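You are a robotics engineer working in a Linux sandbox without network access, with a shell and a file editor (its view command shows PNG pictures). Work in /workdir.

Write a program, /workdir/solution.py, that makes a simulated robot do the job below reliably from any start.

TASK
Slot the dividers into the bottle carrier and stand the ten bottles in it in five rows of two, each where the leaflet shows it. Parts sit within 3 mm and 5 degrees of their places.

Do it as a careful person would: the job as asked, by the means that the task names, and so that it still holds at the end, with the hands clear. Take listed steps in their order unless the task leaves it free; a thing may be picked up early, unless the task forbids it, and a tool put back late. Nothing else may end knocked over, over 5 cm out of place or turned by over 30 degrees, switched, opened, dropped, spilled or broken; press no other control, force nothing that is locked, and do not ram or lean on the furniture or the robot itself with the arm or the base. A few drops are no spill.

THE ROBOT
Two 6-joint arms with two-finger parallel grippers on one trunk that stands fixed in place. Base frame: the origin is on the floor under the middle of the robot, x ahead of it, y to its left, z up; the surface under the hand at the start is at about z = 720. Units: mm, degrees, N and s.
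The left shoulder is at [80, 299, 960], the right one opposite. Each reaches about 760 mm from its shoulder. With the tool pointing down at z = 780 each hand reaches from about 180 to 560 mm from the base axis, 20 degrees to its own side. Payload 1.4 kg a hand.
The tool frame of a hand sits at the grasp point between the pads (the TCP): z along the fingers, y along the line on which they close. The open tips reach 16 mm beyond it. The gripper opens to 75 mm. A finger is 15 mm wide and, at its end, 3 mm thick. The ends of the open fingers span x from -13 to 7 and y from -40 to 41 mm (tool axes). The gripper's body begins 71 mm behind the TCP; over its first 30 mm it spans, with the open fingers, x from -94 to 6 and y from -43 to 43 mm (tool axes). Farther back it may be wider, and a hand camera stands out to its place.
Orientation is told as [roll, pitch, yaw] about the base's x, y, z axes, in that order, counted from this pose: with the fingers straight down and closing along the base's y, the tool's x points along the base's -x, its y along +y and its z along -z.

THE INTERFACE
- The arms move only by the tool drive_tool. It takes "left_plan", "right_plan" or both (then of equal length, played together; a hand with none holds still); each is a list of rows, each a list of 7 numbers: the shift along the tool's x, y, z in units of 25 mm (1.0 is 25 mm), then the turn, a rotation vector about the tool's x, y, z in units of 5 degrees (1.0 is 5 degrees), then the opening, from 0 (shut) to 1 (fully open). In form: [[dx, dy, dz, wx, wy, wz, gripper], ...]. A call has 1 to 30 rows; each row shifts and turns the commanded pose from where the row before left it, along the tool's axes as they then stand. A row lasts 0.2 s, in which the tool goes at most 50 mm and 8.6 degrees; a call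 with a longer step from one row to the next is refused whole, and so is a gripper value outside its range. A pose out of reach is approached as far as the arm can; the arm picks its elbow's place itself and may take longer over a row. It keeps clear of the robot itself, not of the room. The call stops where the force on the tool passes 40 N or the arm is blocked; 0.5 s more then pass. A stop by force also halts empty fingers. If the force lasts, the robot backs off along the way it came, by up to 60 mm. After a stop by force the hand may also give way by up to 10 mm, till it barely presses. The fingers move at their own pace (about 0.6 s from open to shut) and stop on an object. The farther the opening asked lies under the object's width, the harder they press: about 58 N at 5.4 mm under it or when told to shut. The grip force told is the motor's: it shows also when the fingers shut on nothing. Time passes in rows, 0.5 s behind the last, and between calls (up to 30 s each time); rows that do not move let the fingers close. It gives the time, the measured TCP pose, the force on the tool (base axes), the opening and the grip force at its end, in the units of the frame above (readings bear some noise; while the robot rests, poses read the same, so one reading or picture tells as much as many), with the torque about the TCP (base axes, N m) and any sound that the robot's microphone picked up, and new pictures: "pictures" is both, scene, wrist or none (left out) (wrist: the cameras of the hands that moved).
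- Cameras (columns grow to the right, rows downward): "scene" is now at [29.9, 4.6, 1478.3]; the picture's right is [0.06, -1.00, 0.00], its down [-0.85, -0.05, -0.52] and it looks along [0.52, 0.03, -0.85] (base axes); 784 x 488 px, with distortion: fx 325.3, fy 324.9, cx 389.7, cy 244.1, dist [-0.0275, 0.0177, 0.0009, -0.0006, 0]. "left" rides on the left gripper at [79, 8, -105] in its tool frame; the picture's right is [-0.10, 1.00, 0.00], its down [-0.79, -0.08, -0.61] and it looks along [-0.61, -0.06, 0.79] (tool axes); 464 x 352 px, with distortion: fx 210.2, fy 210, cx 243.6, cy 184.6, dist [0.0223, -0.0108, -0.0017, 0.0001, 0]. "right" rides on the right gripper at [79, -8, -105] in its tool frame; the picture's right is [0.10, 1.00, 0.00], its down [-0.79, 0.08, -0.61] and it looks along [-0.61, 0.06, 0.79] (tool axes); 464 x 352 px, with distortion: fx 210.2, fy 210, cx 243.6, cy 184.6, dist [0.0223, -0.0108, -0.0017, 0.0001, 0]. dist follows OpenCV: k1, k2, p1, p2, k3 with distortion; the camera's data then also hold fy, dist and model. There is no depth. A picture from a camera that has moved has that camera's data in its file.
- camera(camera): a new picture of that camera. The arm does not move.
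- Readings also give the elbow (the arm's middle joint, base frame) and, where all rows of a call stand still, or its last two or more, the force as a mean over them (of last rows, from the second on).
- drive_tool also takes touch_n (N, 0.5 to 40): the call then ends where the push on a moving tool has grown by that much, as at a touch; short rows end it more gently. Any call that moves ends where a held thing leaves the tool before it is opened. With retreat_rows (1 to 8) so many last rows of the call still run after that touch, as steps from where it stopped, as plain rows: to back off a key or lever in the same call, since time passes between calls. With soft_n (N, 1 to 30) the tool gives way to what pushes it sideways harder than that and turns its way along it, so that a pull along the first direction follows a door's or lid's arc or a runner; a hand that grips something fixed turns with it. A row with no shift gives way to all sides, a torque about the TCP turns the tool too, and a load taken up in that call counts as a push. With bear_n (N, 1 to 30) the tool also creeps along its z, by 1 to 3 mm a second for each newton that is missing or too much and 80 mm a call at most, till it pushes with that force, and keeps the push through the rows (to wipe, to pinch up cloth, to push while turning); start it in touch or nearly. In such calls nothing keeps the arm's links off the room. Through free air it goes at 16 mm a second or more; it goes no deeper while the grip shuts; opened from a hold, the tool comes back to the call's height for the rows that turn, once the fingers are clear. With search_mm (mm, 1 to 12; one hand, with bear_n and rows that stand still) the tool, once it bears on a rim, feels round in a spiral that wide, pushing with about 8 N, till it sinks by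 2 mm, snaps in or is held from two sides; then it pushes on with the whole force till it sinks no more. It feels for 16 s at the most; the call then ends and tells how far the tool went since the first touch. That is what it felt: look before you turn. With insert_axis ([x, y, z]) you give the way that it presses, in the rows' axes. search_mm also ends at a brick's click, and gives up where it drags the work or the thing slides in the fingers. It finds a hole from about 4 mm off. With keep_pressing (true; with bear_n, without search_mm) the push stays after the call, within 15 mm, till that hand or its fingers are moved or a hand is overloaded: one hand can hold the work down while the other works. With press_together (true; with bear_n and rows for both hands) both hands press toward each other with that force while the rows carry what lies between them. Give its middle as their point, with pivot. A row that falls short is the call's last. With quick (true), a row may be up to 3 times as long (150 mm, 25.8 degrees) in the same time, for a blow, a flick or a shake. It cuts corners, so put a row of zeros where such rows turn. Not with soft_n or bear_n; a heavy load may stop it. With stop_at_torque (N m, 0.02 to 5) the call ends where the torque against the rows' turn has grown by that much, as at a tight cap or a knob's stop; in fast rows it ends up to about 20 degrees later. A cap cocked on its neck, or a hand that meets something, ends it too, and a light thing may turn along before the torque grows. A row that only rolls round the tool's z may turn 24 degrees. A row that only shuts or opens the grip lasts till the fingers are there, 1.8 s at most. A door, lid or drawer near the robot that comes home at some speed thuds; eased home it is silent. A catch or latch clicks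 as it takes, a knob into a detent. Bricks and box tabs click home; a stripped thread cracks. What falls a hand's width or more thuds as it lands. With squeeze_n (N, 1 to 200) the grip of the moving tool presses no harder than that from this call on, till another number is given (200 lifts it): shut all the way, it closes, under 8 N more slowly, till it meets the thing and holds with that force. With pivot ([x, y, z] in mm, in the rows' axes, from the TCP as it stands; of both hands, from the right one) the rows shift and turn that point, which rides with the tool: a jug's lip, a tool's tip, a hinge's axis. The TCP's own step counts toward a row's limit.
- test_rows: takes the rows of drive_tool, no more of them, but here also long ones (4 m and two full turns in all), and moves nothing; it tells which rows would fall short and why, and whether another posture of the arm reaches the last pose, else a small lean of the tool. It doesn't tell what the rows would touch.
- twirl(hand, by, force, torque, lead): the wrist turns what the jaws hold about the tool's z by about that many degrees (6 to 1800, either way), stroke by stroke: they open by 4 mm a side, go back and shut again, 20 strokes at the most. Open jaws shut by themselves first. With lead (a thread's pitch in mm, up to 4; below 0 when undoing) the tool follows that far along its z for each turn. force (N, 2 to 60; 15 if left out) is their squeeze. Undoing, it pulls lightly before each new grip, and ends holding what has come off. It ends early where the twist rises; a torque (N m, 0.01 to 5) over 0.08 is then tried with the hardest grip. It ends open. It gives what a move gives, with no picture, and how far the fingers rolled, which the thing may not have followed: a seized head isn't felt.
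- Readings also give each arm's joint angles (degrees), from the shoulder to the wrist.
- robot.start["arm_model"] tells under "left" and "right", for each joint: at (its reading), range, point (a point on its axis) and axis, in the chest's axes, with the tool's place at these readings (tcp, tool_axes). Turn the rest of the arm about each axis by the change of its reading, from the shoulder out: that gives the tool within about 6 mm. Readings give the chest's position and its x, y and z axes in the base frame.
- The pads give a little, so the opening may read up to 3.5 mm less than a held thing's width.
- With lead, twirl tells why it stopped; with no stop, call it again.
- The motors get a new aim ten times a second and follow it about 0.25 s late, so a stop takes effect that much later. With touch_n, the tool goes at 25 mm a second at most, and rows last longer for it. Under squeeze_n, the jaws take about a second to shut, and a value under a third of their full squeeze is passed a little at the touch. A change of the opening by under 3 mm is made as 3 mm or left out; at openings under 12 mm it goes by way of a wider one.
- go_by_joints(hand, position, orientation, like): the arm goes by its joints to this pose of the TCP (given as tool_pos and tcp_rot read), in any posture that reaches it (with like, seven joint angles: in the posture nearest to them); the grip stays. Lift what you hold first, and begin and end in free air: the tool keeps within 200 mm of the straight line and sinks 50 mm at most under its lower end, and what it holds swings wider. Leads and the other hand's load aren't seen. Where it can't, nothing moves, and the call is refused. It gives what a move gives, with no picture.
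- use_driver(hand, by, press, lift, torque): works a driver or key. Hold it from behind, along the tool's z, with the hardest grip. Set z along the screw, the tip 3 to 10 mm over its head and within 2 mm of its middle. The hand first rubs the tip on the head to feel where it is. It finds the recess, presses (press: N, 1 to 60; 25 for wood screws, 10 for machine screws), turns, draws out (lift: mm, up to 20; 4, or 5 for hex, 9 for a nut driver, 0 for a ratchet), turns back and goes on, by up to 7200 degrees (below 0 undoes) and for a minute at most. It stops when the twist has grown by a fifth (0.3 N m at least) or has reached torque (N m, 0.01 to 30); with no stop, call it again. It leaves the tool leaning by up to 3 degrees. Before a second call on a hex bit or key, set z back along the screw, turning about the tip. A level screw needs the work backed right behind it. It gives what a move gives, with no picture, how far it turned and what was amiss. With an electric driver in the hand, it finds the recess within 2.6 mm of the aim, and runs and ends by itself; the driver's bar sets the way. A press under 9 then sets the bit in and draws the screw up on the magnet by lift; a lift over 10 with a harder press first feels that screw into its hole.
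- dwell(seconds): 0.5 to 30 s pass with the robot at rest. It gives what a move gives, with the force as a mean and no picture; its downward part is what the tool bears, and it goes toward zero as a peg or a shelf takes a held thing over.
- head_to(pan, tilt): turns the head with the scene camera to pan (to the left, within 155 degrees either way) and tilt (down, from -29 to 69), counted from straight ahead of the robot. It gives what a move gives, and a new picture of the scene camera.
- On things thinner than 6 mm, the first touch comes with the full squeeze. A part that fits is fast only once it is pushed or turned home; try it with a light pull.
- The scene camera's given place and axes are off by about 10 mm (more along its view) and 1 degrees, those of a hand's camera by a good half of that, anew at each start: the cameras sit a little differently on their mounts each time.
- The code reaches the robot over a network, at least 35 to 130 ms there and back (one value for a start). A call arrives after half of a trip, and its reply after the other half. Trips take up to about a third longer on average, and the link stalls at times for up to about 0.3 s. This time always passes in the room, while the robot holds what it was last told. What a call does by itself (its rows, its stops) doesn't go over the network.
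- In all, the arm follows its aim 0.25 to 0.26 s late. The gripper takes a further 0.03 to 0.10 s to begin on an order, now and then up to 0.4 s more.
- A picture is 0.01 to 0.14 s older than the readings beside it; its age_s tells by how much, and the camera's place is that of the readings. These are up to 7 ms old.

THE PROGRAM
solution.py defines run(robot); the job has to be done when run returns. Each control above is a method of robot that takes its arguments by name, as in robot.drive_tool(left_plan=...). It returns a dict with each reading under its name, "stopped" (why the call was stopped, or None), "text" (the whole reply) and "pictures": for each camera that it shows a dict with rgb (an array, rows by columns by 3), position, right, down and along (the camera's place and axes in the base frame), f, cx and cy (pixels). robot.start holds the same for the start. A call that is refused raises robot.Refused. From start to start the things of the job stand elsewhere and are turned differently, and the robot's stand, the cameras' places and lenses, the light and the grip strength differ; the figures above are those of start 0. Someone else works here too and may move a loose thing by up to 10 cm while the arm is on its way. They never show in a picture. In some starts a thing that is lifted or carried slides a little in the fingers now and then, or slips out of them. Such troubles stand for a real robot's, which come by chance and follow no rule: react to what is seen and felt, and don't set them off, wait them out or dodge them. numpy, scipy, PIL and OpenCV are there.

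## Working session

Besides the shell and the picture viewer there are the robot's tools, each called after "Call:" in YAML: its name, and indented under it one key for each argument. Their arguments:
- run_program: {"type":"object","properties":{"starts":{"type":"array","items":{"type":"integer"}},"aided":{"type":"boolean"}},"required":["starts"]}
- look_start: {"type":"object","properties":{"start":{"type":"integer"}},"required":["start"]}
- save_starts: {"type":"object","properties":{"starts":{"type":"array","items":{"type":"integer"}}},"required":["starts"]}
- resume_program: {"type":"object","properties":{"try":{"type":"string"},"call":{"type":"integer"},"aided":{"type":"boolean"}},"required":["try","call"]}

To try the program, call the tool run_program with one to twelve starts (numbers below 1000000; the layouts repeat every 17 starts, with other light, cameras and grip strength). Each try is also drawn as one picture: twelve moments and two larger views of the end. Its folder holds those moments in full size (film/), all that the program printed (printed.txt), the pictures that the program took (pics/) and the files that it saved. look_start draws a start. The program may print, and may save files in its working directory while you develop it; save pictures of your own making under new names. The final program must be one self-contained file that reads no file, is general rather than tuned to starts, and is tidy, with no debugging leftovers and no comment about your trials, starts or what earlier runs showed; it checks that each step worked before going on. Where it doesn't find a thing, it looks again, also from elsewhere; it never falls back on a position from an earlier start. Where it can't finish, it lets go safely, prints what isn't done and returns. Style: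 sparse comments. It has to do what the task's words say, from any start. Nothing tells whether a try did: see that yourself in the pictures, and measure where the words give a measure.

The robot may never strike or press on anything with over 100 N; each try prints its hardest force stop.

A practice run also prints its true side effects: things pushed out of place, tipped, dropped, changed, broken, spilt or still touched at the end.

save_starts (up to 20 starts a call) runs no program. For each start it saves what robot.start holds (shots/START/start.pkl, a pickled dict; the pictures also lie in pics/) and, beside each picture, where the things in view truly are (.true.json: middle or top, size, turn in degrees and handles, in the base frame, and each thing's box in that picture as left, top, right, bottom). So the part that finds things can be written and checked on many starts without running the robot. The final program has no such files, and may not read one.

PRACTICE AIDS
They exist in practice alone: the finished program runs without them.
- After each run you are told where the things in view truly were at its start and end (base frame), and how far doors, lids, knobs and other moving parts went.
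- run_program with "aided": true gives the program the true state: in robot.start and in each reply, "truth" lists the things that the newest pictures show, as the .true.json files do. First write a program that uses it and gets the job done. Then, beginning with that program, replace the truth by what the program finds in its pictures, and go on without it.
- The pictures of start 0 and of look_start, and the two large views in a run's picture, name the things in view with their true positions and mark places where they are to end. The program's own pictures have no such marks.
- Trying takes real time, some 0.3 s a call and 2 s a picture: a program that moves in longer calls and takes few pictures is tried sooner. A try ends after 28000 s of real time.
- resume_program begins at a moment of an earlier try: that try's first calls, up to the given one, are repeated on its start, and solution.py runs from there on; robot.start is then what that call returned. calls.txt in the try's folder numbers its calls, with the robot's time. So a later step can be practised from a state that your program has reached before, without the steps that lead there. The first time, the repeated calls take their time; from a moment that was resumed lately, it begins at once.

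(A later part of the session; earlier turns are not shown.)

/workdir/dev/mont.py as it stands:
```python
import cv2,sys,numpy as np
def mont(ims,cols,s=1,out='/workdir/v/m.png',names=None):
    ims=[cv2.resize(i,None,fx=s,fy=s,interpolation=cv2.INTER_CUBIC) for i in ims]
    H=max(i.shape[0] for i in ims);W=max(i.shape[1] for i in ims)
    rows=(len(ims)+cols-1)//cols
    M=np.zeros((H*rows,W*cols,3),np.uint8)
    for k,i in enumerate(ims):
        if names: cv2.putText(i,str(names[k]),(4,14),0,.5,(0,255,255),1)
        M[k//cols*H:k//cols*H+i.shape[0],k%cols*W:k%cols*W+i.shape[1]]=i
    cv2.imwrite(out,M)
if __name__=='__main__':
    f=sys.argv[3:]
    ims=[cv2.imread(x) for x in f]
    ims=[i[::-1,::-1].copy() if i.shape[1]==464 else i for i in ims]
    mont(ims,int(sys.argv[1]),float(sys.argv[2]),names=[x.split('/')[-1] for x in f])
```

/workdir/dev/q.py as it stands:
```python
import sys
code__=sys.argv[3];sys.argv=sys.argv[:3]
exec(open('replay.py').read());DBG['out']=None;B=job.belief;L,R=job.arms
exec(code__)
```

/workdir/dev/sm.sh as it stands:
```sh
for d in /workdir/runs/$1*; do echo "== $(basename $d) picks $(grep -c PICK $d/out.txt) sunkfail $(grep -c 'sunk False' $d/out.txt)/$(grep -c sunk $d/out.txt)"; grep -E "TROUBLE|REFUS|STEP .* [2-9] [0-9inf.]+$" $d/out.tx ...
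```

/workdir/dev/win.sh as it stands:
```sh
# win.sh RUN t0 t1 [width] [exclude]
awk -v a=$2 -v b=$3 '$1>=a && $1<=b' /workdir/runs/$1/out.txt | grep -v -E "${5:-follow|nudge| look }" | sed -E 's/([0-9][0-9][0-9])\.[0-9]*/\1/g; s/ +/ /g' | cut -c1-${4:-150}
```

Call:
run_program:
  starts: [31,32,33,34,35,36,37,38,39,40,41,42]

```text
start 31: the program ran to its end; ended at 833 s after 797 calls; force stops 0; side effects: none; picture: runs/015_start31/film.png
truly, at the start (base frame, mm): bottle carrier middle [533.0, -4.0, 771.0], turned -92.0 degrees; divider middle [560.0, 393.0, 760.0], turned -100.0 degrees; divider middle [550.0, 344.0, 760.0], turned -100.0 degrees; divider middle [541.0, 295.0, 760.0], turned -100.0 degrees; divider middle [532.0, 246.0, 760.0], turned -100.0 degrees; small black sports bottle middle [387.0, -364.0, 801.0], turned 0.0 degrees; small pink bottle middle [425.0, 342.0, 792.0], turned 27.0 degrees; small green bottle middle [559.0, -233.0, 798.0], turned 74.0 degrees; small blue bottle middle [387.0, -274.0, 793.0], turned 111.0 degrees; coral pocket flask middle [409.0, 257.0, 800.0], turned 138.0 degrees; small lilac bottle middle [559.0, -405.0, 798.0], turned -175.0 degrees; purple pocket flask middle [473.0, -233.0, 800.0], turned -138.0 degrees; small white bottle middle [441.0, 426.0, 799.0], turned -111.0 degrees; small yellow bottle middle [473.0, -405.0, 785.0], turned -64.0 degrees; small grey bottle middle [528.0, -319.0, 787.0], turned -27.0 degrees; small bottle tray middle [473.0, -319.0, 726.0], turned -90.0 degrees
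truly, at the end (base frame, mm): bottle carrier middle [533.0, -4.0, 771.0], turned -92.0 degrees; divider middle [531.0, -96.0, 766.0], turned -92.0 degrees; divider middle [532.0, -35.0, 766.0], turned -92.0 degrees; divider middle [535.0, 26.0, 766.0], turned -92.0 degrees; divider middle [536.0, 87.0, 766.0], turned -92.0 degrees; small black sports bottle middle [570.0, 118.0, 808.0], turned 6.0 degrees; small pink bottle middle [504.0, 119.0, 798.0], turned -46.0 degrees; small green bottle middle [568.0, 54.0, 804.0], turned 142.0 degrees; small blue bottle middle [503.0, 57.0, 799.0], turned 179.0 degrees; coral pocket flask middle [566.0, -4.0, 806.0], turned 136.0 degrees; small lilac bottle middle [502.0, -3.0, 804.0], turned -128.0 degrees; purple pocket flask middle [564.0, -65.0, 806.0], turned -81.0 degrees; small white bottle middle [499.0, -64.0, 805.0], turned -134.0 degrees; small yellow bottle middle [561.0, -128.0, 791.0], turned 25.0 degrees; small grey bottle middle [497.0, -126.0, 793.0], turned 20.0 degrees; small bottle tray middle [473.0, -319.0, 726.0], turned -90.0 degrees

start 32: the program ran to its end; ended at 992 s after 956 calls; force stops 0; side effects: none; picture: runs/015_start32/film.png
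truly, at the start (base frame, mm): bottle carrier middle [526.0, -1.0, 771.0], turned -91.0 degrees; divider middle [554.0, 393.0, 760.0], turned -97.0 degrees; divider middle [547.0, 344.0, 760.0], turned -97.0 degrees; divider middle [541.0, 294.0, 760.0], turned -97.0 degrees; divider middle [534.0, 245.0, 760.0], turned -97.0 degrees; small black sports bottle middle [390.0, -360.0, 801.0], turned -2.0 degrees; small pink bottle middle [422.0, 335.0, 792.0], turned 30.0 degrees; small green bottle middle [566.0, -236.0, 798.0], turned 72.0 degrees; small blue bottle middle [393.0, -270.0, 793.0], turned 109.0 degrees; coral pocket flask middle [411.0, 250.0, 800.0], turned 141.0 degrees; small lilac bottle middle [560.0, -408.0, 798.0], turned -177.0 degrees; purple pocket flask middle [480.0, -233.0, 800.0], turned -140.0 degrees; small white bottle middle [433.0, 420.0, 799.0], turned -108.0 degrees; small yellow bottle middle [474.0, -405.0, 785.0], turned -66.0 degrees; small grey bottle middle [532.0, -321.0, 787.0], turned -29.0 degrees; small bottle tray middle [477.0, -319.0, 726.0], turned -92.0 degrees
truly, at the end (base frame, mm): bottle carrier middle [526.0, -1.0, 771.0], turned -91.0 degrees; divider middle [525.0, -93.0, 766.0], turned -91.0 degrees; divider middle [526.0, -32.0, 766.0], turned -91.0 degrees; divider middle [526.0, 29.0, 766.0], turned -91.0 degrees; divider middle [527.0, 90.0, 766.0], turned -91.0 degrees; small black sports bottle middle [559.0, 120.0, 808.0], turned 16.0 degrees; small pink bottle middle [495.0, 121.0, 798.0], turned 58.0 degrees; small green bottle middle [559.0, 58.0, 804.0], turned 150.0 degrees; small blue bottle middle [494.0, 59.0, 799.0], turned 158.0 degrees; coral pocket flask middle [558.0, -2.0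, 806.0], turned 101.0 degrees; small lilac bottle middle [494.0, -1.0, 804.0], turned -118.0 degrees; purple pocket flask middle [556.0, -61.0, 806.0], turned -76.0 degrees; small white bottle middle [493.0, -62.0, 805.0], turned -129.0 degrees; small yellow bottle middle [555.0, -124.0, 791.0], turned 3.0 degrees; small grey bottle middle [492.0, -124.0, 793.0], turned 20.0 degrees; small bottle tray middle [477.0, -319.0, 726.0], turned -92.0 degrees

start 33: the program ran to its end; ended at 1078 s after 933 calls; force stops 0; side effects: none; picture: runs/015_start33/film.png
truly, at the start (base frame, mm): bottle carrier middle [548.0, -6.0, 771.0], turned -97.0 degrees; divider middle [551.0, 398.0, 760.0], turned -84.0 degrees; divider middle [556.0, 348.0, 760.0], turned -84.0 degrees; divider middle [561.0, 299.0, 760.0], turned -84.0 degrees; divider middle [566.0, 249.0, 760.0], turned -84.0 degrees; small black sports bottle middle [399.0, -367.0, 801.0], turned 1.0 degrees; small pink bottle middle [436.0, 311.0, 792.0], turned 43.0 degrees; small green bottle middle [568.0, -232.0, 798.0], turned 75.0 degrees; small blue bottle middle [397.0, -277.0, 793.0], turned 112.0 degrees; coral pocket flask middle [445.0, 225.0, 800.0], turned 154.0 degrees; small lilac bottle middle [572.0, -404.0, 798.0], turned -174.0 degrees; purple pocket flask middle [482.0, -234.0, 800.0], turned -137.0 degrees; small white bottle middle [427.0, 397.0, 799.0], turned -95.0 degrees; small yellow bottle middle [486.0, -406.0, 785.0], turned -63.0 degrees; small grey bottle middle [539.0, -319.0, 787.0], turned -26.0 degrees; small bottle tray middle [484.0, -320.0, 726.0], turned -89.0 degrees
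truly, at the end (base frame, mm): bottle carrier middle [547.0, -6.0, 771.0], turned -97.0 degrees; divider middle [537.0, -98.0, 766.0], turned -97.0 degrees; divider middle [544.0, -37.0, 766.0], turned -97.0 degrees; divider middle [552.0, 23.0, 766.0], turned -97.0 degrees; divider middle [559.0, 84.0, 766.0], turned -97.0 degrees; small black sports bottle middle [595.0, 112.0, 808.0], turned -17.0 degrees; small pink bottle middle [529.0, 118.0, 798.0], turned -13.0 degrees; small green bottle middle [587.0, 52.0, 804.0], turned 122.0 degrees; small blue bottle middle [522.0, 57.0, 799.0], turned 133.0 degrees; coral pocket flask middle [579.0, -11.0, 806.0], turned 176.0 degrees; small lilac bottle middle [516.0, -3.0, 804.0], turned -132.0 degrees; purple pocket flask middle [572.0, -71.0, 806.0], turned -84.0 degrees; small white bottle middle [509.0, -63.0, 805.0], turned -83.0 degrees; small yellow bottle middle [564.0, -131.0, 791.0], turned 31.0 degrees; small grey bottle middle [502.0, -125.0, 793.0], turned 12.0 degrees; small bottle tray middle [484.0, -320.0, 726.0], turned -89.0 degrees

start 34: the program ran to its end; ended at 1046 s after 1042 calls; force stops 0; side effects: none; picture: runs/015_start34/film.png
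truly, at the start (base frame, mm): bottle carrier middle [580.0, 10.0, 771.0], turned -75.0 degrees; divider middle [554.0, 425.0, 760.0], turned -94.0 degrees; divider middle [550.0, 375.0, 760.0], turned -94.0 degrees; divider middle [547.0, 325.0, 760.0], turned -94.0 degrees; divider middle [543.0, 275.0, 760.0], turned -94.0 degrees; small black sports bottle middle [391.0, -375.0, 801.0], turned 1.0 degrees; small pink bottle middle [426.0, 359.0, 792.0], turned 33.0 degrees; small green bottle middle [561.0, -241.0, 798.0], turned 75.0 degrees; small blue bottle middle [390.0, -285.0, 793.0], turned 112.0 degrees; coral pocket flask middle [419.0, 273.0, 800.0], turned 144.0 degrees; small lilac bottle middle [564.0, -413.0, 798.0], turned -174.0 degrees; purple pocket flask middle [475.0, -242.0, 800.0], turned -137.0 degrees; small white bottle middle [432.0, 445.0, 799.0], turned -105.0 degrees; small yellow bottle middle [478.0, -414.0, 785.0], turned -63.0 degrees; small grey bottle middle [532.0, -328.0, 787.0], turned -26.0 degrees; small bottle tray middle [477.0, -328.0, 726.0], turned -89.0 degrees
truly, at the end (base frame, mm): bottle carrier middle [580.0, 10.0, 771.0], turned -75.0 degrees; divider middle [588.0, -19.0, 766.0], turned -75.0 degrees; divider middle [604.0, -78.0, 766.0], turned -75.0 degrees; divider middle [572.0, 40.0, 766.0], turned -75.0 degrees; divider middle [557.0, 98.0, 766.0], turned -75.0 degrees; small black sports bottle middle [580.0, 136.0, 808.0], turned -4.0 degrees; small pink bottle middle [518.0, 120.0, 798.0], turned -27.0 degrees; small green bottle middle [595.0, 77.0, 804.0], turned 141.0 degrees; small blue bottle middle [533.0, 61.0, 799.0], turned -168.0 degrees; coral pocket flask middle [612.0, 18.0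, 806.0], turned 45.0 degrees; small lilac bottle middle [548.0, 1.0, 804.0], turned -108.0 degrees; purple pocket flask middle [627.0, -40.0, 806.0], turned -132.0 degrees; small white bottle middle [564.0, -56.0, 805.0], turned 180.0 degrees; small yellow bottle middle [642.0, -99.0, 791.0], turned 42.0 degrees; small grey bottle middle [581.0, -117.0, 793.0], turned 39.0 degrees; small bottle tray middle [477.0, -328.0, 726.0], turned -89.0 degrees

start 35: the program ran to its end; ended at 835 s after 787 calls; force stops 0; side effects: none; picture: runs/015_start35/film.png
truly, at the start (base frame, mm): bottle carrier middle [559.0, -4.0, 771.0], turned -92.0 degrees; divider middle [565.0, 381.0, 760.0], turned -91.0 degrees; divider middle [564.0, 331.0, 760.0], turned -91.0 degrees; divider middle [562.0, 281.0, 760.0], turned -91.0 degrees; divider middle [561.0, 231.0, 760.0], turned -91.0 degrees; small black sports bottle middle [394.0, -378.0, 801.0], turned -1.0 degrees; small pink bottle middle [440.0, 309.0, 792.0], turned 36.0 degrees; small green bottle middle [568.0, -250.0, 798.0], turned 73.0 degrees; small blue bottle middle [395.0, -288.0, 793.0], turned 110.0 degrees; coral pocket flask middle [438.0, 223.0, 800.0], turned 147.0 degrees; small lilac bottle middle [565.0, -422.0, 798.0], turned -176.0 degrees; purple pocket flask middle [482.0, -248.0, 800.0], turned -139.0 degrees; small white bottle middle [442.0, 395.0, 799.0], turned -102.0 degrees; small yellow bottle middle [479.0, -420.0, 785.0], turned -65.0 degrees; small grey bottle middle [536.0, -335.0, 787.0], turned -28.0 degrees; small bottle tray middle [481.0, -334.0, 726.0], turned -91.0 degrees
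truly, at the end (base frame, mm): bottle carrier middle [559.0, -4.0, 771.0], turned -93.0 degrees; divider middle [556.0, -96.0, 766.0], turned -93.0 degrees; divider middle [558.0, -35.0, 766.0], turned -92.0 degrees; divider middle [561.0, 27.0, 766.0], turned -92.0 degrees; divider middle [564.0, 88.0, 766.0], turned -93.0 degrees; small black sports bottle middle [598.0, 117.0, 808.0], turned -22.0 degrees; small pink bottle middle [532.0, 120.0, 798.0], turned -4.0 degrees; small green bottle middle [592.0, 57.0, 804.0], turned 131.0 degrees; small blue bottle middle [529.0, 58.0, 799.0], turned 159.0 degrees; coral pocket flask middle [591.0, -6.0, 806.0], turned 166.0 degrees; small lilac bottle middle [526.0, -4.0, 804.0], turned -128.0 degrees; purple pocket flask middle [590.0, -65.0, 806.0], turned -78.0 degrees; small white bottle middle [524.0, -63.0, 805.0], turned -103.0 degrees; small yellow bottle middle [586.0, -127.0, 791.0], turned 6.0 degrees; small grey bottle middle [521.0, -125.0, 793.0], turned 21.0 degrees; small bottle tray middle [481.0, -334.0, 726.0], turned -91.0 degrees

start 36: the program ran to its end; ended at 936 s after 885 calls; force stops 0; side effects: none; picture: runs/015_start36/film.png
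truly, at the start (base frame, mm): bottle carrier middle [549.0, -10.0, 771.0], turned -99.0 degrees; divider middle [547.0, 412.0, 760.0], turned -86.0 degrees; divider middle [551.0, 362.0, 760.0], turned -86.0 degrees; divider middle [555.0, 312.0, 760.0], turned -86.0 degrees; divider middle [559.0, 262.0, 760.0], turned -86.0 degrees; small black sports bottle middle [398.0, -381.0, 801.0], turned 0.0 degrees; small pink bottle middle [430.0, 328.0, 792.0], turned 41.0 degrees; small green bottle middle [571.0, -251.0, 798.0], turned 74.0 degrees; small blue bottle middle [399.0, -291.0, 793.0], turned 111.0 degrees; coral pocket flask middle [437.0, 242.0, 800.0], turned 152.0 degrees; small lilac bottle middle [570.0, -423.0, 798.0], turned -175.0 degrees; purple pocket flask middle [485.0, -251.0, 800.0], turned -138.0 degrees; small white bottle middle [424.0, 414.0, 799.0], turned -97.0 degrees; small yellow bottle middle [484.0, -423.0, 785.0], turned -64.0 degrees; small grey bottle middle [540.0, -337.0, 787.0], turned -27.0 degrees; small bottle tray middle [485.0, -337.0, 726.0], turned -90.0 degrees
truly, at the end (base frame, mm): bottle carrier middle [549.0, -9.0, 771.0], turned -99.0 degrees; divider middle [536.0, -100.0, 766.0], turned -99.0 degrees; divider middle [545.0, -40.0, 766.0], turned -98.0 degrees; divider middle [554.0, 21.0, 766.0], turned -99.0 degrees; divider middle [563.0, 80.0, 766.0], turned -99.0 degrees; small black sports bottle middle [597.0, 107.0, 808.0], turned -32.0 degrees; small pink bottle middle [535.0, 117.0, 798.0], turned -8.0 degrees; small green bottle middle [590.0, 45.0, 804.0], turned 143.0 degrees; small blue bottle middle [527.0, 56.0, 799.0], turned 149.0 degrees; coral pocket flask middle [580.0, -14.0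, 806.0], turned 132.0 degrees; small lilac bottle middle [517.0, -5.0, 804.0], turned -137.0 degrees; purple pocket flask middle [572.0, -75.0, 806.0], turned -87.0 degrees; small white bottle middle [510.0, -65.0, 805.0], turned -86.0 degrees; small yellow bottle middle [561.0, -136.0, 791.0], turned 17.0 degrees; small grey bottle middle [500.0, -126.0, 793.0], turned 23.0 degrees; small bottle tray middle [485.0, -337.0, 726.0], turned -90.0 degrees

start 37: the program ran to its end; ended at 930 s after 908 calls; force stops 0; side effects: none; picture: runs/015_start37/film.png
truly, at the start (base frame, mm): bottle carrier middle [573.0, -6.0, 771.0], turned -94.0 degrees; divider middle [518.0, 395.0, 760.0], turned -91.0 degrees; divider middle [517.0, 345.0, 760.0], turned -91.0 degrees; divider middle [515.0, 295.0, 760.0], turned -91.0 degrees; divider middle [514.0, 245.0, 760.0], turned -91.0 degrees; small black sports bottle middle [399.0, -399.0, 801.0], turned 0.0 degrees; small pink bottle middle [393.0, 323.0, 792.0], turned 36.0 degrees; small green bottle middle [571.0, -268.0, 798.0], turned 74.0 degrees; small blue bottle middle [399.0, -309.0, 793.0], turned 111.0 degrees; coral pocket flask middle [391.0, 237.0, 800.0], turned 147.0 degrees; small lilac bottle middle [571.0, -440.0, 798.0], turned -175.0 degrees; purple pocket flask middle [485.0, -268.0, 800.0], turned -138.0 degrees; small white bottle middle [395.0, 409.0, 799.0], turned -102.0 degrees; small yellow bottle middle [485.0, -440.0, 785.0], turned -64.0 degrees; small grey bottle middle [540.0, -354.0, 787.0], turned -27.0 degrees; small bottle tray middle [485.0, -354.0, 726.0], turned -90.0 degrees
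truly, at the end (base frame, mm): bottle carrier middle [573.0, -6.0, 771.0], turned -94.0 degrees; divider middle [567.0, -97.0, 766.0], turned -94.0 degrees; divider middle [571.0, -37.0, 766.0], turned -94.0 degrees; divider middle [575.0, 24.0, 766.0], turned -94.0 degrees; divider middle [579.0, 85.0, 766.0], turned -94.0 degrees; small black sports bottle middle [612.0, 114.0, 808.0], turned -26.0 degrees; small pink bottle middle [549.0, 117.0, 798.0], turned -17.0 degrees; small green bottle middle [608.0, 51.0, 804.0], turned 134.0 degrees; small blue bottle middle [545.0, 58.0, 799.0], turned 155.0 degrees; coral pocket flask middle [604.0, -7.0, 806.0], turned 169.0 degrees; small lilac bottle middle [542.0, -4.0, 804.0], turned -114.0 degrees; purple pocket flask middle [601.0, -69.0, 806.0], turned -70.0 degrees; small white bottle middle [537.0, -66.0, 805.0], turned -86.0 degrees; small yellow bottle middle [596.0, -129.0, 791.0], turned 23.0 degrees; small grey bottle middle [533.0, -127.0, 793.0], turned 32.0 degrees; small bottle tray middle [485.0, -354.0, 726.0], turned -90.0 degrees

start 38: the program ran to its end; ended at 844 s after 802 calls; force stops 0; side effects: none; picture: runs/015_start38/film.png
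truly, at the start (base frame, mm): bottle carrier middle [530.0, 9.0, 771.0], turned -97.0 degrees; divider middle [542.0, 402.0, 760.0], turned -92.0 degrees; divider middle [541.0, 352.0, 760.0], turned -92.0 degrees; divider middle [539.0, 302.0, 760.0], turned -92.0 degrees; divider middle [538.0, 252.0, 760.0], turned -92.0 degrees; small black sports bottle middle [396.0, -347.0, 801.0], turned 1.0 degrees; small pink bottle middle [417.0, 330.0, 792.0], turned 35.0 degrees; small green bottle middle [567.0, -215.0, 798.0], turned 75.0 degrees; small blue bottle middle [395.0, -257.0, 793.0], turned 112.0 degrees; coral pocket flask middle [415.0, 244.0, 800.0], turned 146.0 degrees; small lilac bottle middle [569.0, -387.0, 798.0], turned -174.0 degrees; purple pocket flask middle [481.0, -216.0, 800.0], turned -137.0 degrees; small white bottle middle [419.0, 416.0, 799.0], turned -103.0 degrees; small yellow bottle middle [483.0, -388.0, 785.0], turned -63.0 degrees; small grey bottle middle [537.0, -301.0, 787.0], turned -26.0 degrees; small bottle tray middle [482.0, -302.0, 726.0], turned -89.0 degrees
truly, at the end (base frame, mm): bottle carrier middle [530.0, 9.0, 771.0], turned -97.0 degrees; divider middle [519.0, -82.0, 766.0], turned -97.0 degrees; divider middle [526.0, -22.0, 766.0], turned -97.0 degrees; divider middle [534.0, 39.0, 766.0], turned -97.0 degrees; divider middle [541.0, 99.0, 766.0], turned -97.0 degrees; small black sports bottle middle [577.0, 126.0, 808.0], turned -36.0 degrees; small pink bottle middle [512.0, 134.0, 798.0], turned -1.0 degrees; small green bottle middle [569.0, 64.0, 804.0], turned 139.0 degrees; small blue bottle middle [506.0, 73.0, 799.0], turned 148.0 degrees; coral pocket flask middle [561.0, 5.0, 806.0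], turned 132.0 degrees; small lilac bottle middle [498.0, 12.0, 804.0], turned -139.0 degrees; purple pocket flask middle [555.0, -56.0, 806.0], turned -85.0 degrees; small white bottle middle [490.0, -48.0, 805.0], turned -99.0 degrees; small yellow bottle middle [548.0, -116.0, 791.0], turned 12.0 degrees; small grey bottle middle [483.0, -110.0, 793.0], turned 29.0 degrees; divider tray middle [505.0, 327.0, 732.0], turned -92.0 degrees

start 39: the program ran to its end; ended at 334 s after 477 calls; force stops 0; side effects: none; picture: runs/015_start39/film.png
truly, at the start (base frame, mm): bottle carrier middle [575.0, -2.0, 771.0], turned -94.0 degrees; divider middle [533.0, 400.0, 760.0], turned -84.0 degrees; divider middle [538.0, 350.0, 760.0], turned -84.0 degrees; divider middle [543.0, 300.0, 760.0], turned -84.0 degrees; divider middle [548.0, 250.0, 760.0], turned -84.0 degrees; small black sports bottle middle [399.0, -360.0, 801.0], turned 0.0 degrees; small pink bottle middle [418.0, 313.0, 792.0], turned 43.0 degrees; small green bottle middle [571.0, -229.0, 798.0], turned 74.0 degrees; small blue bottle middle [399.0, -270.0, 793.0], turned 111.0 degrees; coral pocket flask middle [427.0, 227.0, 800.0], turned 154.0 degrees; small lilac bottle middle [571.0, -401.0, 798.0], turned -175.0 degrees; purple pocket flask middle [485.0, -229.0, 800.0], turned -138.0 degrees; small white bottle middle [410.0, 398.0, 799.0], turned -95.0 degrees; small yellow bottle middle [485.0, -401.0, 785.0], turned -64.0 degrees; small grey bottle middle [540.0, -315.0, 787.0], turned -27.0 degrees; small bottle tray middle [485.0, -315.0, 726.0], turned -90.0 degrees
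truly, at the end (base frame, mm): bottle carrier middle [575.0, -2.0, 771.0], turned -94.0 degrees; divider middle [533.0, 400.0, 760.0], turned -84.0 degrees; divider middle [538.0, 350.0, 760.0], turned -84.0 degrees; divider middle [543.0, 300.0, 760.0], turned -84.0 degrees; divider middle [414.0, 604.0, 756.0], turned -47.0 degrees; small black sports bottle middle [399.0, -360.0, 801.0], turned 0.0 degrees; small pink bottle middle [418.0, 313.0, 792.0], turned 43.0 degrees; small green bottle middle [571.0, -229.0, 798.0], turned 74.0 degrees; small blue bottle middle [399.0, -270.0, 793.0], turned 111.0 degrees; coral pocket flask middle [468.0, 484.0, 796.0], turned -165.0 degrees; small lilac bottle middle [571.0, -401.0, 798.0], turned -175.0 degrees; purple pocket flask middle [485.0, -229.0, 800.0], turned -138.0 degrees; small white bottle middle [410.0, 398.0, 799.0], turned -95.0 degrees; small yellow bottle middle [485.0, -401.0, 785.0], turned -64.0 degrees; small grey bottle middle [540.0, -315.0, 787.0], turned -27.0 degrees; divider tray middle [506.0, 322.0, 732.0], turned -84.0 degrees
Not done: the first divider is not in its place.
Not done: the second divider is not in its place.
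Not done: the third divider is not in its place.
Not done: the fourth divider is not in its place.
Not done: the black bottle is not in its place.
Not done: the pink bottle is not in its place.
Not done: the green bottle is not in its place.
Not done: the blue bottle is not in its place.
Not done: the coral bottle is not in its place.
Not done: the lilac bottle is not in its place.
Not done: the purple bottle is not in its place.
Not done: the white bottle is not in its place.
Not done: the yellow bottle is not in its place.
Not done: the grey bottle is not in its place.

start 40: the program ran to its end; ended at 1039 s after 983 calls; force stops 0; side effects: none; picture: runs/015_start40/film.png
truly, at the start (base frame, mm): bottle carrier middle [574.0, -21.0, 771.0], turned -104.0 degrees; divider middle [573.0, 401.0, 760.0], turned -100.0 degrees; divider middle [564.0, 352.0, 760.0], turned -100.0 degrees; divider middle [556.0, 302.0, 760.0], turned -100.0 degrees; divider middle [548.0, 253.0, 760.0], turned -100.0 degrees; small black sports bottle middle [391.0, -396.0, 801.0], turned -2.0 degrees; small pink bottle middle [439.0, 347.0, 792.0], turned 27.0 degrees; small green bottle middle [566.0, -269.0, 798.0], turned 72.0 degrees; small blue bottle middle [393.0, -306.0, 793.0], turned 109.0 degrees; coral pocket flask middle [425.0, 263.0, 800.0], turned 138.0 degrees; small lilac bottle middle [562.0, -441.0, 798.0], turned -177.0 degrees; purple pocket flask middle [480.0, -267.0, 800.0], turned -140.0 degrees; small white bottle middle [453.0, 432.0, 799.0], turned -111.0 degrees; small yellow bottle middle [476.0, -439.0, 785.0], turned -66.0 degrees; small grey bottle middle [533.0, -354.0, 787.0], turned -29.0 degrees; small bottle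 tray middle [478.0, -353.0, 726.0], turned -92.0 degrees
truly, at the end (base frame, mm): bottle carrier middle [574.0, -21.0, 771.0], turned -104.0 degrees; divider middle [552.0, -109.0, 766.0], turned -104.0 degrees; divider middle [567.0, -50.0, 766.0], turned -104.0 degrees; divider middle [582.0, 8.0, 766.0], turned -104.0 degrees; divider middle [597.0, 68.0, 766.0], turned -104.0 degrees; small black sports bottle middle [634.0, 92.0, 808.0], turned -33.0 degrees; small pink bottle middle [571.0, 105.0, 798.0], turned -67.0 degrees; small green bottle middle [620.0, 29.0, 804.0], turned 123.0 degrees; small blue bottle middle [557.0, 45.0, 799.0], turned 144.0 degrees; coral pocket flask middle [605.0, -29.0, 806.0], turned 133.0 degrees; small lilac bottle middle [543.0, -14.0, 804.0], turned -121.0 degrees; purple pocket flask middle [590.0, -88.0, 806.0], turned -84.0 degrees; small white bottle middle [529.0, -74.0, 805.0], turned -156.0 degrees; small yellow bottle middle [576.0, -147.0, 791.0], turned 10.0 degrees; small grey bottle middle [514.0, -133.0, 793.0], turned 28.0 degrees; small bottle tray middle [478.0, -353.0, 726.0], turned -92.0 degrees

start 41: the program ran to its end; ended at 889 s after 870 calls; force stops 0; side effects: none; picture: runs/015_start41/film.png
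truly, at the start (base frame, mm): bottle carrier middle [562.0, 6.0, 771.0], turned -90.0 degrees; divider middle [552.0, 391.0, 760.0], turned -87.0 degrees; divider middle [554.0, 341.0, 760.0], turned -87.0 degrees; divider middle [557.0, 291.0, 760.0], turned -87.0 degrees; divider middle [559.0, 241.0, 760.0], turned -87.0 degrees; small black sports bottle middle [398.0, -346.0, 801.0], turned -1.0 degrees; small pink bottle middle [433.0, 310.0, 792.0], turned 40.0 degrees; small green bottle middle [572.0, -217.0, 798.0], turned 73.0 degrees; small blue bottle middle [399.0, -256.0, 793.0], turned 110.0 degrees; coral pocket flask middle [437.0, 224.0, 800.0], turned 151.0 degrees; small lilac bottle middle [569.0, -389.0, 798.0], turned -176.0 degrees; purple pocket flask middle [486.0, -216.0, 800.0], turned -139.0 degrees; small white bottle middle [429.0, 396.0, 799.0], turned -98.0 degrees; small yellow bottle middle [483.0, -388.0, 785.0], turned -65.0 degrees; small grey bottle middle [540.0, -303.0, 787.0], turned -28.0 degrees; small bottle tray middle [485.0, -302.0, 726.0], turned -91.0 degrees
truly, at the end (base frame, mm): bottle carrier middle [562.0, 6.0, 771.0], turned -90.0 degrees; divider middle [563.0, -86.0, 766.0], turned -90.0 degrees; divider middle [563.0, -26.0, 766.0], turned -90.0 degrees; divider middle [562.0, 36.0, 766.0], turned -90.0 degrees; divider middle [562.0, 97.0, 766.0], turned -90.0 degrees; small black sports bottle middle [594.0, 128.0, 808.0], turned -32.0 degrees; small pink bottle middle [529.0, 126.0, 798.0], turned -22.0 degrees; small green bottle middle [593.0, 66.0, 804.0], turned 132.0 degrees; small blue bottle middle [529.0, 66.0, 799.0], turned 151.0 degrees; coral pocket flask middle [594.0, 7.0, 806.0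], turned 152.0 degrees; small lilac bottle middle [530.0, 4.0, 804.0], turned -125.0 degrees; purple pocket flask middle [594.0, -55.0, 806.0], turned -78.0 degrees; small white bottle middle [529.0, -55.0, 805.0], turned -68.0 degrees; small yellow bottle middle [593.0, -117.0, 791.0], turned -5.0 degrees; small grey bottle middle [531.0, -117.0, 793.0], turned 22.0 degrees; small bottle tray middle [485.0, -302.0, 726.0], turned -91.0 degrees

start 42: the program ran to its end; ended at 1169 s after 1059 calls; force stops 0; side effects: none; picture: runs/015_start42/film.png
truly, at the start (base frame, mm): bottle carrier middle [569.0, 17.0, 771.0], turned -80.0 degrees; divider middle [538.0, 443.0, 760.0], turned -79.0 degrees; divider middle [548.0, 394.0, 760.0], turned -79.0 degrees; divider middle [558.0, 345.0, 760.0], turned -79.0 degrees; divider middle [568.0, 296.0, 760.0], turned -79.0 degrees; small black sports bottle middle [395.0, -400.0, 801.0], turned 3.0 degrees; small pink bottle middle [433.0, 345.0, 792.0], turned 48.0 degrees; small green bottle middle [560.0, -260.0, 798.0], turned 77.0 degrees; small blue bottle middle [390.0, -310.0, 793.0], turned 114.0 degrees; coral pocket flask middle [450.0, 261.0, 800.0], turned 159.0 degrees; small lilac bottle middle [569.0, -432.0, 798.0], turned -172.0 degrees; purple pocket flask middle [474.0, -265.0, 800.0], turned -135.0 degrees; small white bottle middle [416.0, 429.0, 799.0], turned -90.0 degrees; small yellow bottle middle [483.0, -437.0, 785.0], turned -61.0 degrees; small grey bottle middle [534.0, -348.0, 787.0], turned -24.0 degrees; small bottle tray middle [479.0, -351.0, 726.0], turned -87.0 degrees
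truly, at the end (base frame, mm): bottle carrier middle [569.0, 17.0, 771.0], turned -80.0 degrees; divider middle [585.0, -73.0, 766.0], turned -80.0 degrees; divider middle [575.0, -13.0, 766.0], turned -80.0 degrees; divider middle [564.0, 47.0, 766.0], turned -80.0 degrees; divider middle [554.0, 107.0, 766.0], turned -80.0 degrees; small black sports bottle middle [578.0, 144.0, 808.0], turned -3.0 degrees; small pink bottle middle [515.0, 133.0, 798.0], turned 100.0 degrees; small green bottle middle [589.0, 83.0, 804.0], turned 140.0 degrees; small blue bottle middle [526.0, 72.0, 799.0], turned -139.0 degrees; coral pocket flask middle [601.0, 23.0, 806.0], turned 91.0 degrees; small lilac bottle middle [537.0, 11.0, 804.0], turned -100.0 degrees; purple pocket flask middle [612.0, -37.0, 806.0], turned -62.0 degrees; small white bottle middle [549.0, -49.0, 805.0], turned -88.0 degrees; small yellow bottle middle [622.0, -97.0, 791.0], turned 32.0 degrees; small grey bottle middle [558.0, -109.0, 793.0], turned 42.0 degrees; small bottle tray middle [479.0, -351.0, 726.0], turned -87.0 degrees
```

```bash
cd /workdir/dev; bash sm.sh 015 12; grep -c CRASH ../runs/015*/out.txt | grep -v ':0'; bash win.sh 015_start39 0 130 190 | head -70
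```

```text
== 015_start31 picks 17 sunkfail 0/4

== 015_start32 picks 22 sunkfail 0/4
362 black 2 1.99|424 ! stopped in row 8 (left hand): held thing left tool|438 pink 2 368.91|653 ! stopped in row 6 (right hand): held thing left tool|664 lilac 2 415.26|715 lilac 3 3.88|799 purple 2 2.46|
== 015_start33 picks 22 sunkfail 0/4
437 pink 2 2.4|611 blue 2 3.72|634 ! stopped in row 10 (right hand): held thing left tool|649 blue 3 3.57|988 ! stopped in row 7 (right hand): held thing left tool|1000 grey 2 198.82|1012 ! stopped in row 8 (right hand): held thing left tool|1021 grey 3 199.96|
== 015_start34 picks 22 sunkfail 1/6
320 third divider 2 60.79|433 black 2 2.53|635 blue 2 1.93|679 blue 3 2.29|758 coral 2 2.16|
== 015_start35 picks 17 sunkfail 0/4

== 015_start36 picks 20 sunkfail 0/4
350 black 2 2.45|443 pink 2 2.37|697 lilac 2 2.11|
== 015_start37 picks 20 sunkfail 0/4
463 green 2 1.92|505 green 3 2.59|599 blue 2 2.16|
== 015_start38 picks 18 sunkfail 0/4
601 lilac 2 2.18|
== 015_start39 picks 2 sunkfail 0/0
84 ! divider cannot be brought to its place|92 first divider 2 214.77|92 ! there is no place for divider|97 first divider 5 214.89|97 ! there is no place for divider|102 first divider 8 214.96|102 ! there is no place for divider|107 ! there is no place for divider|112 second divider 4 274.16|112 ! there is no place for divider|117 second divider 7 274.24|117 ! there is no place for divider|
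== 015_start40 picks 19 sunkfail 0/4
83 ! coral does not go down|117 first divider 2 191.02|132 first divider 3 191.08|444 black 2 2.56|612 green 2 2.66|
== 015_start41 picks 18 sunkfail 0/4
416 pink 2 2.4|
== 015_start42 picks 24 sunkfail 0/4
369 black 2 2.03|425 black 3 2.44|623 blue 2 3.01|656 blue 3 2.15|915 blue 4 2.62|1105 grey 2 2.06|
 1.7 travel left room [60. 60.] via [324 342 992] [ 260 470 1000] [ 260 470 1000] lack [(0, 0), (0, 0), (0, 0)]
 3.9 travel right room [60. 60.] via [ 309 -371 956] [ 260 -470 1000] [ 260 -470 1000] lack [(0, 0), (0, 0), (0, 0)]
 6.1 find carrier 0.69 [580 -8.65 720 ] [ 0. -0. -4.33]
 6.1 find blue 0.82 [ 401 -276 722] [-0. -0.01 0. ]
 6.1 find pink 0.78 [422 308 722] [-0. -0. 0.]
 6.1 find white 0.79 [413 395 722] [-0. -0.01 0. ]
 6.1 find purple 0.72 [ 488 -234 722] [0. 0.01 0. ]
 6.1 find black 0.69 [ 401 -364 723] [0.01 0.01 0. ]
 6.1 find coral 0.68 [431 224 722 ] [-0.01 0.01 0. ]
 6.1 find grey 0.71 [ 543 -319 722] [ 0. -0. 0.]
 6.1 find lilac 0.59 [ 574 -406 723] [-0.01 0.02 0. ]
 6.1 find yellow 0.79 [ 487 -405 723] [-0.01 0.01 0. ]
 6.1 find green 0.77 [ 575 -233 722 ] [-0. -0. 0.]
 6.1 shot 1 call 10
 6.1 travel left room [60. 60.] via [249 456 994] [ 370 200 1000] [ 370 200 1000] lack [(0, 0), (0, 0), (0, 0)]
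 15.7 travel right room [60. 60.] via [ 257 -474 1001] [ 370 -200 1000] [ 370 -200 1000] lack [(0, 0), (0, 0), (0, 0)]
 19.1 shot 2 call 15
 19.1 travel right room [60. 60.] via [ 365 -183 998] [ 455 -330 980] [ 455 -330 980] lack [(0, 0), (0, 0), (0, 0)]
 22.3 travel left room [60. 60.] via [ 370 217 1004] [455 330 980] [455 330 980] lack [(0, 0), (0, 0), (0, 0)]
 24.5 shot 3 call 20
 24.5 find divider 0.81 [520 369 724] [ 0.8 -0.08 8.14]
 24.5 find divider 0.75 [533 269 723] [ 0.09 -0.03 8.08]
 24.5 find divider 0.75 [512 417 723] [-0.07 0.02 8.23]
 24.5 find divider 0.74 [527 317 723] [-0.97 0.05 8.07]
 24.5 STEP first divider 1 165
 24.5 spot [440 500 720] 30.25 27.11
 24.5 PICK coral [413 241 723] left merit 30.25 at [ -2.95 0.52 141] tilt 21.0
 24.5 travel left room [60. 14.79] via [456 331 980] [410 241 904 ] [410 241 904 ] lack [(0, 0), (0, 0), (0, 0)]
 41.4 shot 4 call 24
 41.4 steer [ 1.49 -2.06 3.53 -0.38 -0.35 -0.21]
 44.1 shot 5 call 26
 44.1 steer [-2.11 -0.61 -0.36 0.12 -0.26 -0.02]
 45.9 gripped 45.8 46.78 55.2
 48.1 shot 6 call 31
 48.1 hold 0.77 slid [-0.71 0.07 0.08] [ 0.11 0.27 -0. ] w 45.8 
 48.1 travel left room [28.75 28. ] via [ 401 173 1012] [ 438 499 1071] [438 499 901] lack [(0, 40), (0, 37), (0, 2)]
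 56.5 shot 7 call 36
 56.5 hold 0.79 slid [ 1.57 -0.27 -2.81] [-0.09 -0.78 0. ] w 45.6 
 56.5 STAND coral
 59.1 shot 8 call 40
 59.1 hold 0.8 slid [ 0.04 -0.02 -0.03] [-0. -0.01 0. ] w 45.6 
 59.1 steer [ 0.49 -1.32 -3.16 -0.13 -0.59 0.14]
 61.1 land left [-2.76 4.74 -0.12]
 65.0 shot 9 call 47
 65.0 STOOD coral [-2.36 2.37 0.01] 0.02 true None
 65.0 PICK divider [530 271 723] left merit 25.39 at [ 0. 0. 61.] tilt 25.0
 65.0 travel left room [14.42 19.79] via [469 440 951] [529 272 824] [529 272 824] lack [(0, 0), (0, 0), (0, 0)]
 69.4 shot 10 call 51
 69.4 steer [ 0.21 -3.43 -0.31 0.03 0.04 -0.66]
 72.2 shot 11 call 53
 72.2 steer [-0.24 -1.22 -1.63 0.1 0.07 -0.09]
 73.4 gripped 4.1 5.0 54.9
 75.5 shot 12 call 58
 75.5 hold 0.61 slid [-1.15 -0.39 0.23] [ 0.04 0.3 -0.21] w 4.1 
 75.5 observer right [ 470 -163 990] across 0.95 seen 0.71
 75.5 travel right room [60. 60.] via [ 457 -326 980] [508 -47.55 952] [508 -47.55 952] lack [(0, 0), (0, 0), (0, 0)]
 80.3 travel left room [28.15 25.99] via [531 273 825] [530 203 987 ] [572 114 877 ] lack [(0, 0), (0, 0), (0, 0)]
 84.8 shot 13 call 63
 84.8 hold 0.71 slid [ 4.9 0.08 -14.02] [ 0.08 -5.21 0.07] w 3.8 
 84.8 TROUBLE the divider cannot be brought to its place
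 88.3 shot 14 call 68
 88.3 stock None []
 88.3 travel right room [55.98 60. ] via [510 -50.92 951] [ 370 -200 1000] [ 370 -200 1000] lack [(0, 0), (0, 0), (0, 0)]
 92.4 shot 15 call 72
 92.4 stock 1 []
 92.4 STEP first divider 2 214
 92.4 TROUBLE there is no place for the divider
 95.6 shot 16 call 77
 95.6 stock None []
 95.6 travel right room [60. 60.] via [ 369 -197 1001 ] [ 370 -200 1000] [ 370 -200 1000] lack [(0, 0), (0, 0), (0, 0)]
```

```bash
cd /workdir/dev; cat replay.py; python q.py 015_start39 13 "
t=L.held; print(inv(t.local)); print('rise',job.rise(job.carrier.pose@SLOTS[0]), job.rise(shift(z=SLIDE)@job.carrier.pose@SLOTS[0]), job.carrier.at)
T=job.carrier.pose@SLOTS[0]@inv(t.local)
for z in (0,20,40,50,60,70,86,100):
    q,r=L.solve(shift(z=z)@T); print(z,q,r, job.clearance(shift(z=z)@T,hand_skin(13),job.obstacles(L)))
print(job.plan_held(L,job.carrier.pose@SLOTS[0]).merit)
" 2>&1 | tail -16; cat ../src/b_models.py | sed -n 1,140p
```

```text
# replay.py RUN shots(comma) [scale] [cams]: replays a run with its own program and draws the chosen looks
import sys,os,pickle,glob,io
os.environ.setdefault('OPENBLAS_NUM_THREADS','1')
run_=sys.argv[1];want=[int(x) for x in sys.argv[2].split(',')];sc=float(sys.argv[3]) if len(sys.argv)>3 else 1.3
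cams=sys.argv[4] if len(sys.argv)>4 else 'lrs'
D=glob.glob(f'/workdir/runs/*{run_}')[0]
exec(compile(open(f'/workdir/dev/prog/{os.path.basename(D)[:3]}.py').read(),'prog','exec'))
exec('def overlay'+open('/workdir/dev/lib.py').read().split('def overlay')[1].split('import json')[0])
from mont import mont
C=pickle.load(open(D+'/calls.pkl','rb'));F=sorted(glob.glob(D+'/pics/*.png'),key=lambda f:int(os.path.basename(f).split('_')[0]))[3:]
class Rep:
    class Refused(Exception): pass
    def __init__(s):
        s.start=C[0][2];s.i=0;s.p=0
        for p in s.start['pictures'].values(): p['rgb']=cv2.imdecode(p['rgb'],1)
    def __getattr__(s,name):
        def f(**k):
            s.i+=1;n,kk,r=C[s.i];assert n==name,(s.i,n,name)
            if isinstance(r,str): raise s.Refused(r)
            for c,p in r['pictures'].items():
                assert c in F[s.p],(c,F[s.p]);r=dict(r,pictures={c:dict(p,rgb=cv2.imread(F[s.p])[:,:,::-1].copy())});s.p+=1
            return r
        return f
Spy.drop=lambda s,k:(DBG.pop('drop'),s.r.drive_tool(**k))[1]
ims=[];nm=[]
class Done(BaseException): pass
def pic(job,n):
    if n in want:
        for v in job.views:
            k=v.camera.parent.name[0] if v.camera.parent else 's'
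            if k not in cams: continue
            im=overlay(job.belief,v,sc*(1 if k!='s' or 'w' in cams else 2.2),things=[type('x',(),dict(known=False))] if 'n' in cams else None)
            if k=='s' and 'w' not in cams:
                h=[a for a in job.arms if a.held];c=v.project(h[0].held.middle if h else job.carrier.middle)*sc*2.2
                im=cv2.getRectSubPix(im,(int(464*sc),int(352*sc)),tuple(c.tolist()))
            ims.append(im);nm.append(f'{n}{k}')
    if n>=max(want):
        globals()['job']=job;raise Done
DBG['pic']=pic;DBG['out']=io.StringIO()
try: _run(Spy(Rep()))
except Done: pass
finally:
    if ims: mont(ims,min(len(ims),max(1,int(1900/max(i.shape[1] for i in ims)))),names=nm)
[[-0.94 -0.    0.34  3.21]
 [-0.    1.   -0.    0.46]
 [-0.34 -0.   -0.94 76.55]
 [ 0.    0.    0.    1.  ]]
rise 84.98657596085559 64.98657596085559 [569.53  20.78 720.  ]
0 [20.53 64.25 45.58 51.04 96.45 18.23] 13.591480416338655 31.715499877929688
20 [20.53 63.64 42.21 55.02 96.45 18.23] 10.219087953723019 37.576873779296875
40 [20.53 63.67 37.61 59.59 96.45 18.23] 5.617403000022186 45.64337158203125
50 [20.53 64.05 34.61 62.22 96.45 18.23] 2.61536077117281 46.49835205078125
60 [20.53 64.81 30.84 65.23 96.45 18.23] -1.1506304130523652 47.84022521972656
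70 [20.53 66.31 25.56 68.99 96.45 18.23] -6.422660038081162 53.31011962890625
86 [20.52 71.03 15.   77.2  96.44 18.21] -99.0 56.1343994140625
100 [20.52 71.75 15.   80.96 96.43 18.18] -99.0 60.0
-199.0


# ---------------------------------------------------------------- shapes

# Outlines of the left hand's shut fingers as its camera sees them: finger, start, end.
FINGER_EDGES = np.array([
    (-1, 6.02, -2.21, 12.78, 6.11, -6.91, -13.61), (-1, 6.54, -6.59, -13.27, 6.35, -23.74, -53.66),
    (-1, 6.13, -23.97, -53.61, 4.58, -25.31, -61.58), (-1, 0.62, -24.46, -61.11, -45.72, -24.76, -60.82),
    (-1, -58.16, -2.81, -42.8, -10.19, 0.33, 10.54), (-1, -9.28, -0.31, 13.47, -0.47, -0.15, 16.38),
    (1, 5.95, 6.96, -14.25, 6.03, 2.19, 11.8), (1, 5.93, 22.22, -49.63, 6.39, 7.03, -14.37),
    (1, 3.49, 23.92, -70.18, 3.44, 23.98, -55.5), (1, -40.31, 24.92, -67.6, -1.45, 24.8, -67.75),
    (1, -8.55, -1.02, 10.35, -51.39, 1.7, -36.75), (1, 6.04, -11.97, -63.13, 6.11, -32.77, -63.2),
    (1, 0.65, -0.61, 15.28, -8.08, -0.74, 10.96)])
FINGER_TIP = np.vstack([box((0,), (0, 2.5), (16.3,)), box((6, -10), (0, 2.6), (13,)), box((6, -33), (0, 7), (-14,))])
FINGER_ROOT = np.vstack([box((6, -33), (0, 7), (-14,)), box((6, -70), (0, 24.5), (-53, -68))])
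HAND_BODY = [box((-94, 6), (-50, 50), (-62, -88)), prism(32, -88, -200, -44)]
HAND_CAMERA = [box((-15, 80), (-12, 12), (-114, -136)), box((77, 112), (-25, 25), (-106, -142))]
HAND_BALLS = np.array([(-44, 0, -190), (-44, 0, -135), (-44, 0, -75), (-20, 0, -25), (0, 0, 0), (45, 0, -125), (95, 0, -124)])
BALL_RADII = np.array([40, 45, 68, 52, 42, 25, 35] + [70, 80, 80, 70, 50, 45, 45])
LINK = solids_of([prism(45, -30, 290)])


def hand_hulls(width):
    fingers = [(part + (0, width / 2, 0)) * (1, s, 1) for s in (-1, 1) for part in (FINGER_TIP, FINGER_ROOT)]
    return fingers + HAND_BODY + HAND_CAMERA


class Shape:
    """Edges are rows of: start, end, direction of the brighter side."""
    round = False
    spins = (0, 180)
    width, weight = 5.0, 0.35

    def __init__(self, hulls, edges=(), colour=None, paint=(), grips=()):
        self.solids, self.skin = solids_of(hulls), skin_of(hulls, 22)
        self.height = self.skin[:, 2].max()
        self.middle = UP * self.height / 2
        self.lines = np.array([list(e) + [(0, 0, 0)] * (5 - len(e)) for e in edges], float)
        self.colour, self.paint, self.grips = colour, np.array(paint, float), np.array(grips)
        self.all_grips = self.grips

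    def edges(self, eye):
        """An edge that comes with its two faces' normals counts only where it is an outline."""
        facing = ((eye - self.lines[:, :1]) * self.lines[:, 3:]).sum(2)
        return self.lines[facing.prod(1) <= 0, :3]

    def hides(self, eye, points):
        return hidden(self.solids, eye, points, -0.3)

    def painted(self, eye):
        return self.paint[~self.hides(eye, self.paint)]


class Bottle(Shape):
    round = True
    spins = range(0, 360, 10)

    def __init__(self, profile, seams, neck, weight, colour):
        self.profile = np.array([(0, 0)] + profile + [(0, profile[-1][1] + 0.01)], float)
        self.seams, self.weight = np.array(seams, float).reshape(-1, 3), weight
        r, z = self.profile.T
        self.radius, self.width = r.max(), 2 * self.radius_at(neck + 8)
        self.shoulder = z[r > self.radius - 3].max()
        hulls = [prism(self.radius, 0, min(self.shoulder + 3, z[-1]))]
        if z[-1] > self.shoulder + 3:
            hulls.append(prism(r[z > self.shoulder + 2].max(), self.shoulder, z[-1]))
        hands = [tool((-3, 0, 0), 0, tilt) for tilt in range(-84, 85, 7)]
        grips = [shift(z=neck - apply(T, FINGER_TIP)[:, 2].min()) @ T for T in hands]
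        waist = [tool(UP * 65, 0, s * tilt) @ shift(z=3) for s in (-1, 1) for tilt in range(50, 141, 10)]
        super().__init__(hulls, colour=colour, grips=grips[4:-2])
        self.all_grips = np.array(grips + waist)

    def radius_at(self, z):
        return np.interp(z, self.profile[:, 1], self.profile[:, 0])

    def edges(self, eye):
        def ring(rz, a):
            return np.stack([rz[:, 0] * np.cos(a), rz[:, 0] * np.sin(a), rz[:, 1]], 1)

        p, far, toward = self.profile, norm(eye[:2]) + 1e-6, np.arctan2(eye[1], eye[0])
        dr, dz = np.diff(p, axis=0).T
        limit = (p[:-1, 0] + dr / np.maximum(dz, 1e-6) * (eye[2] - p[:-1, 1])) / far
        side = np.flatnonzero(abs(limit) < 1)
        half = np.arccos(limit[side])
        lines = [(ring(p[side], toward + s * half), ring(p[side + 1], toward + s * half)) for s in (-1, 1)]
        a = np.arange(48) * 7.5 * DEG
        seen = np.cos(a) > limit[:, None]
        rim = (seen[:-1] != seen[1:]) & (dr[:-1] * dz[1:] > dz[:-1] * dr[1:])[:, None]
        i, k = np.nonzero(rim)
        lines.append([ring(p[i + 1], toward + a[k] + s * 3.75 * DEG) for s in (-1, 1)])
        lines = [np.stack([u, v, 0 * u], 1) for u, v in lines]
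        for seam in self.seams:
            face = min(np.searchsorted(p[:, 1], seam[1]), len(seen)) - 1
            shown = seen[face] & (np.cos(a) > 0.45) & (seen[-1] | (seam[1] < self.height - 3))
            angles = toward + a[seen[-1] if seam[1] >= self.height else shown]
            u, v = (ring(np.tile(seam, (len(angles), 1)), angles + s * 3.75 * DEG) for s in (-1, 1))
            lines.append(np.stack([u, v, 0 * u + seam[2] * UP], 1))
        return np.vstack(lines)

    def silhouettes(self, middles, axes, eye):
        """For many poses at once: a rough closed outline, and points within it."""
        z, a = np.linspace(3, self.height - 1, 13), np.arange(30, 180, 30) * DEG
        r = self.radius_at(z)
        top, foot = (np.c_[s * r[i] * np.cos(a), -s * r[i] * np.sin(a), z[i] + 0 * a] for i, s in ((-1, 1), (0, -1)))
        side = np.c_[r, 0 * z, z]
        outline = np.vstack([side, top, side[::-1] * (-1, 1, 1), foot, side[:1]])
        within = box((-14, 0, 14), (0,), np.linspace(8, self.shoulder - 6, 6))
        across = unit(np.cross(axes, middles - eye))
        away = np.cross(across, axes) * np.sign((axes * (middles - eye)).sum(1, keepdims=True))
        return [middles[:, None] + (p - self.middle) @ np.stack([across, away, axes], 1) for p in (outline, within)]

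    def hides(self, eye, points):
        ray = points[:, None] + unit(eye - points)[:, None] * np.arange(3, 150, 4.0)[:, None]
        return (norm(ray[..., :2], axis=2) < self.radius_at(ray[..., 2]) - 0.3).any(1)

    def painted(self, eye):
        a, z = np.meshgrid(np.arctan2(eye[1], eye[0]) + np.linspace(-0.8, 0.8, 4), np.linspace(15, self.shoulder - 6, 8))
        r = self.radius_at(z)
        return np.stack([r * np.cos(a), r * np.sin(a), z], 2).reshape(-1, 3)


def tint(red, blue, brightness, gloss=0.0):
    """Mean and spread of the logarithms of red over green, blue over green and brightness."""
    return (red, blue, brightness), (0.055 + gloss + 0.1 * abs(red), 0.055 + gloss + 0.15 * abs(blue), 0.33)


FLOOR, WALL, HANDLE = 10.0, 69.0, 101.1
GROOVES = (91.5, 30.5, -30.5, -91.5)
ANY = (0, 0, 0)


def carrier_shape():
    """x points away from the labelled wall, y along the carrier."""
    edges = [((-70.2, -21, 15.7), (-70.2, 21, 15.7), UP), ((-70.2, -21, 62), (-70.2, 21, 62), -UP)]
    hulls = [box((-69.4, 69.4), (-160, 160), (-8, FLOOR)), box((-3.5, 3.5), (-159, 159), (2, 38.7))]
    stops = (153,) + GROOVES + (-153,)
    for s in (-1, 1):
        x, y = np.array([s, 0, 0]), np.array([0, s, 0])
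        hulls += [box((60.2 * s, 69.6 * s), (-160, 160), (2, WALL)), box((-69.6, 69.6), (150.3 * s, 159.7 * s), (2, 61)),
                  box((-69.6, 69.6), (151.8 * s, 158.5 * s), (85.5, HANDLE))]
```

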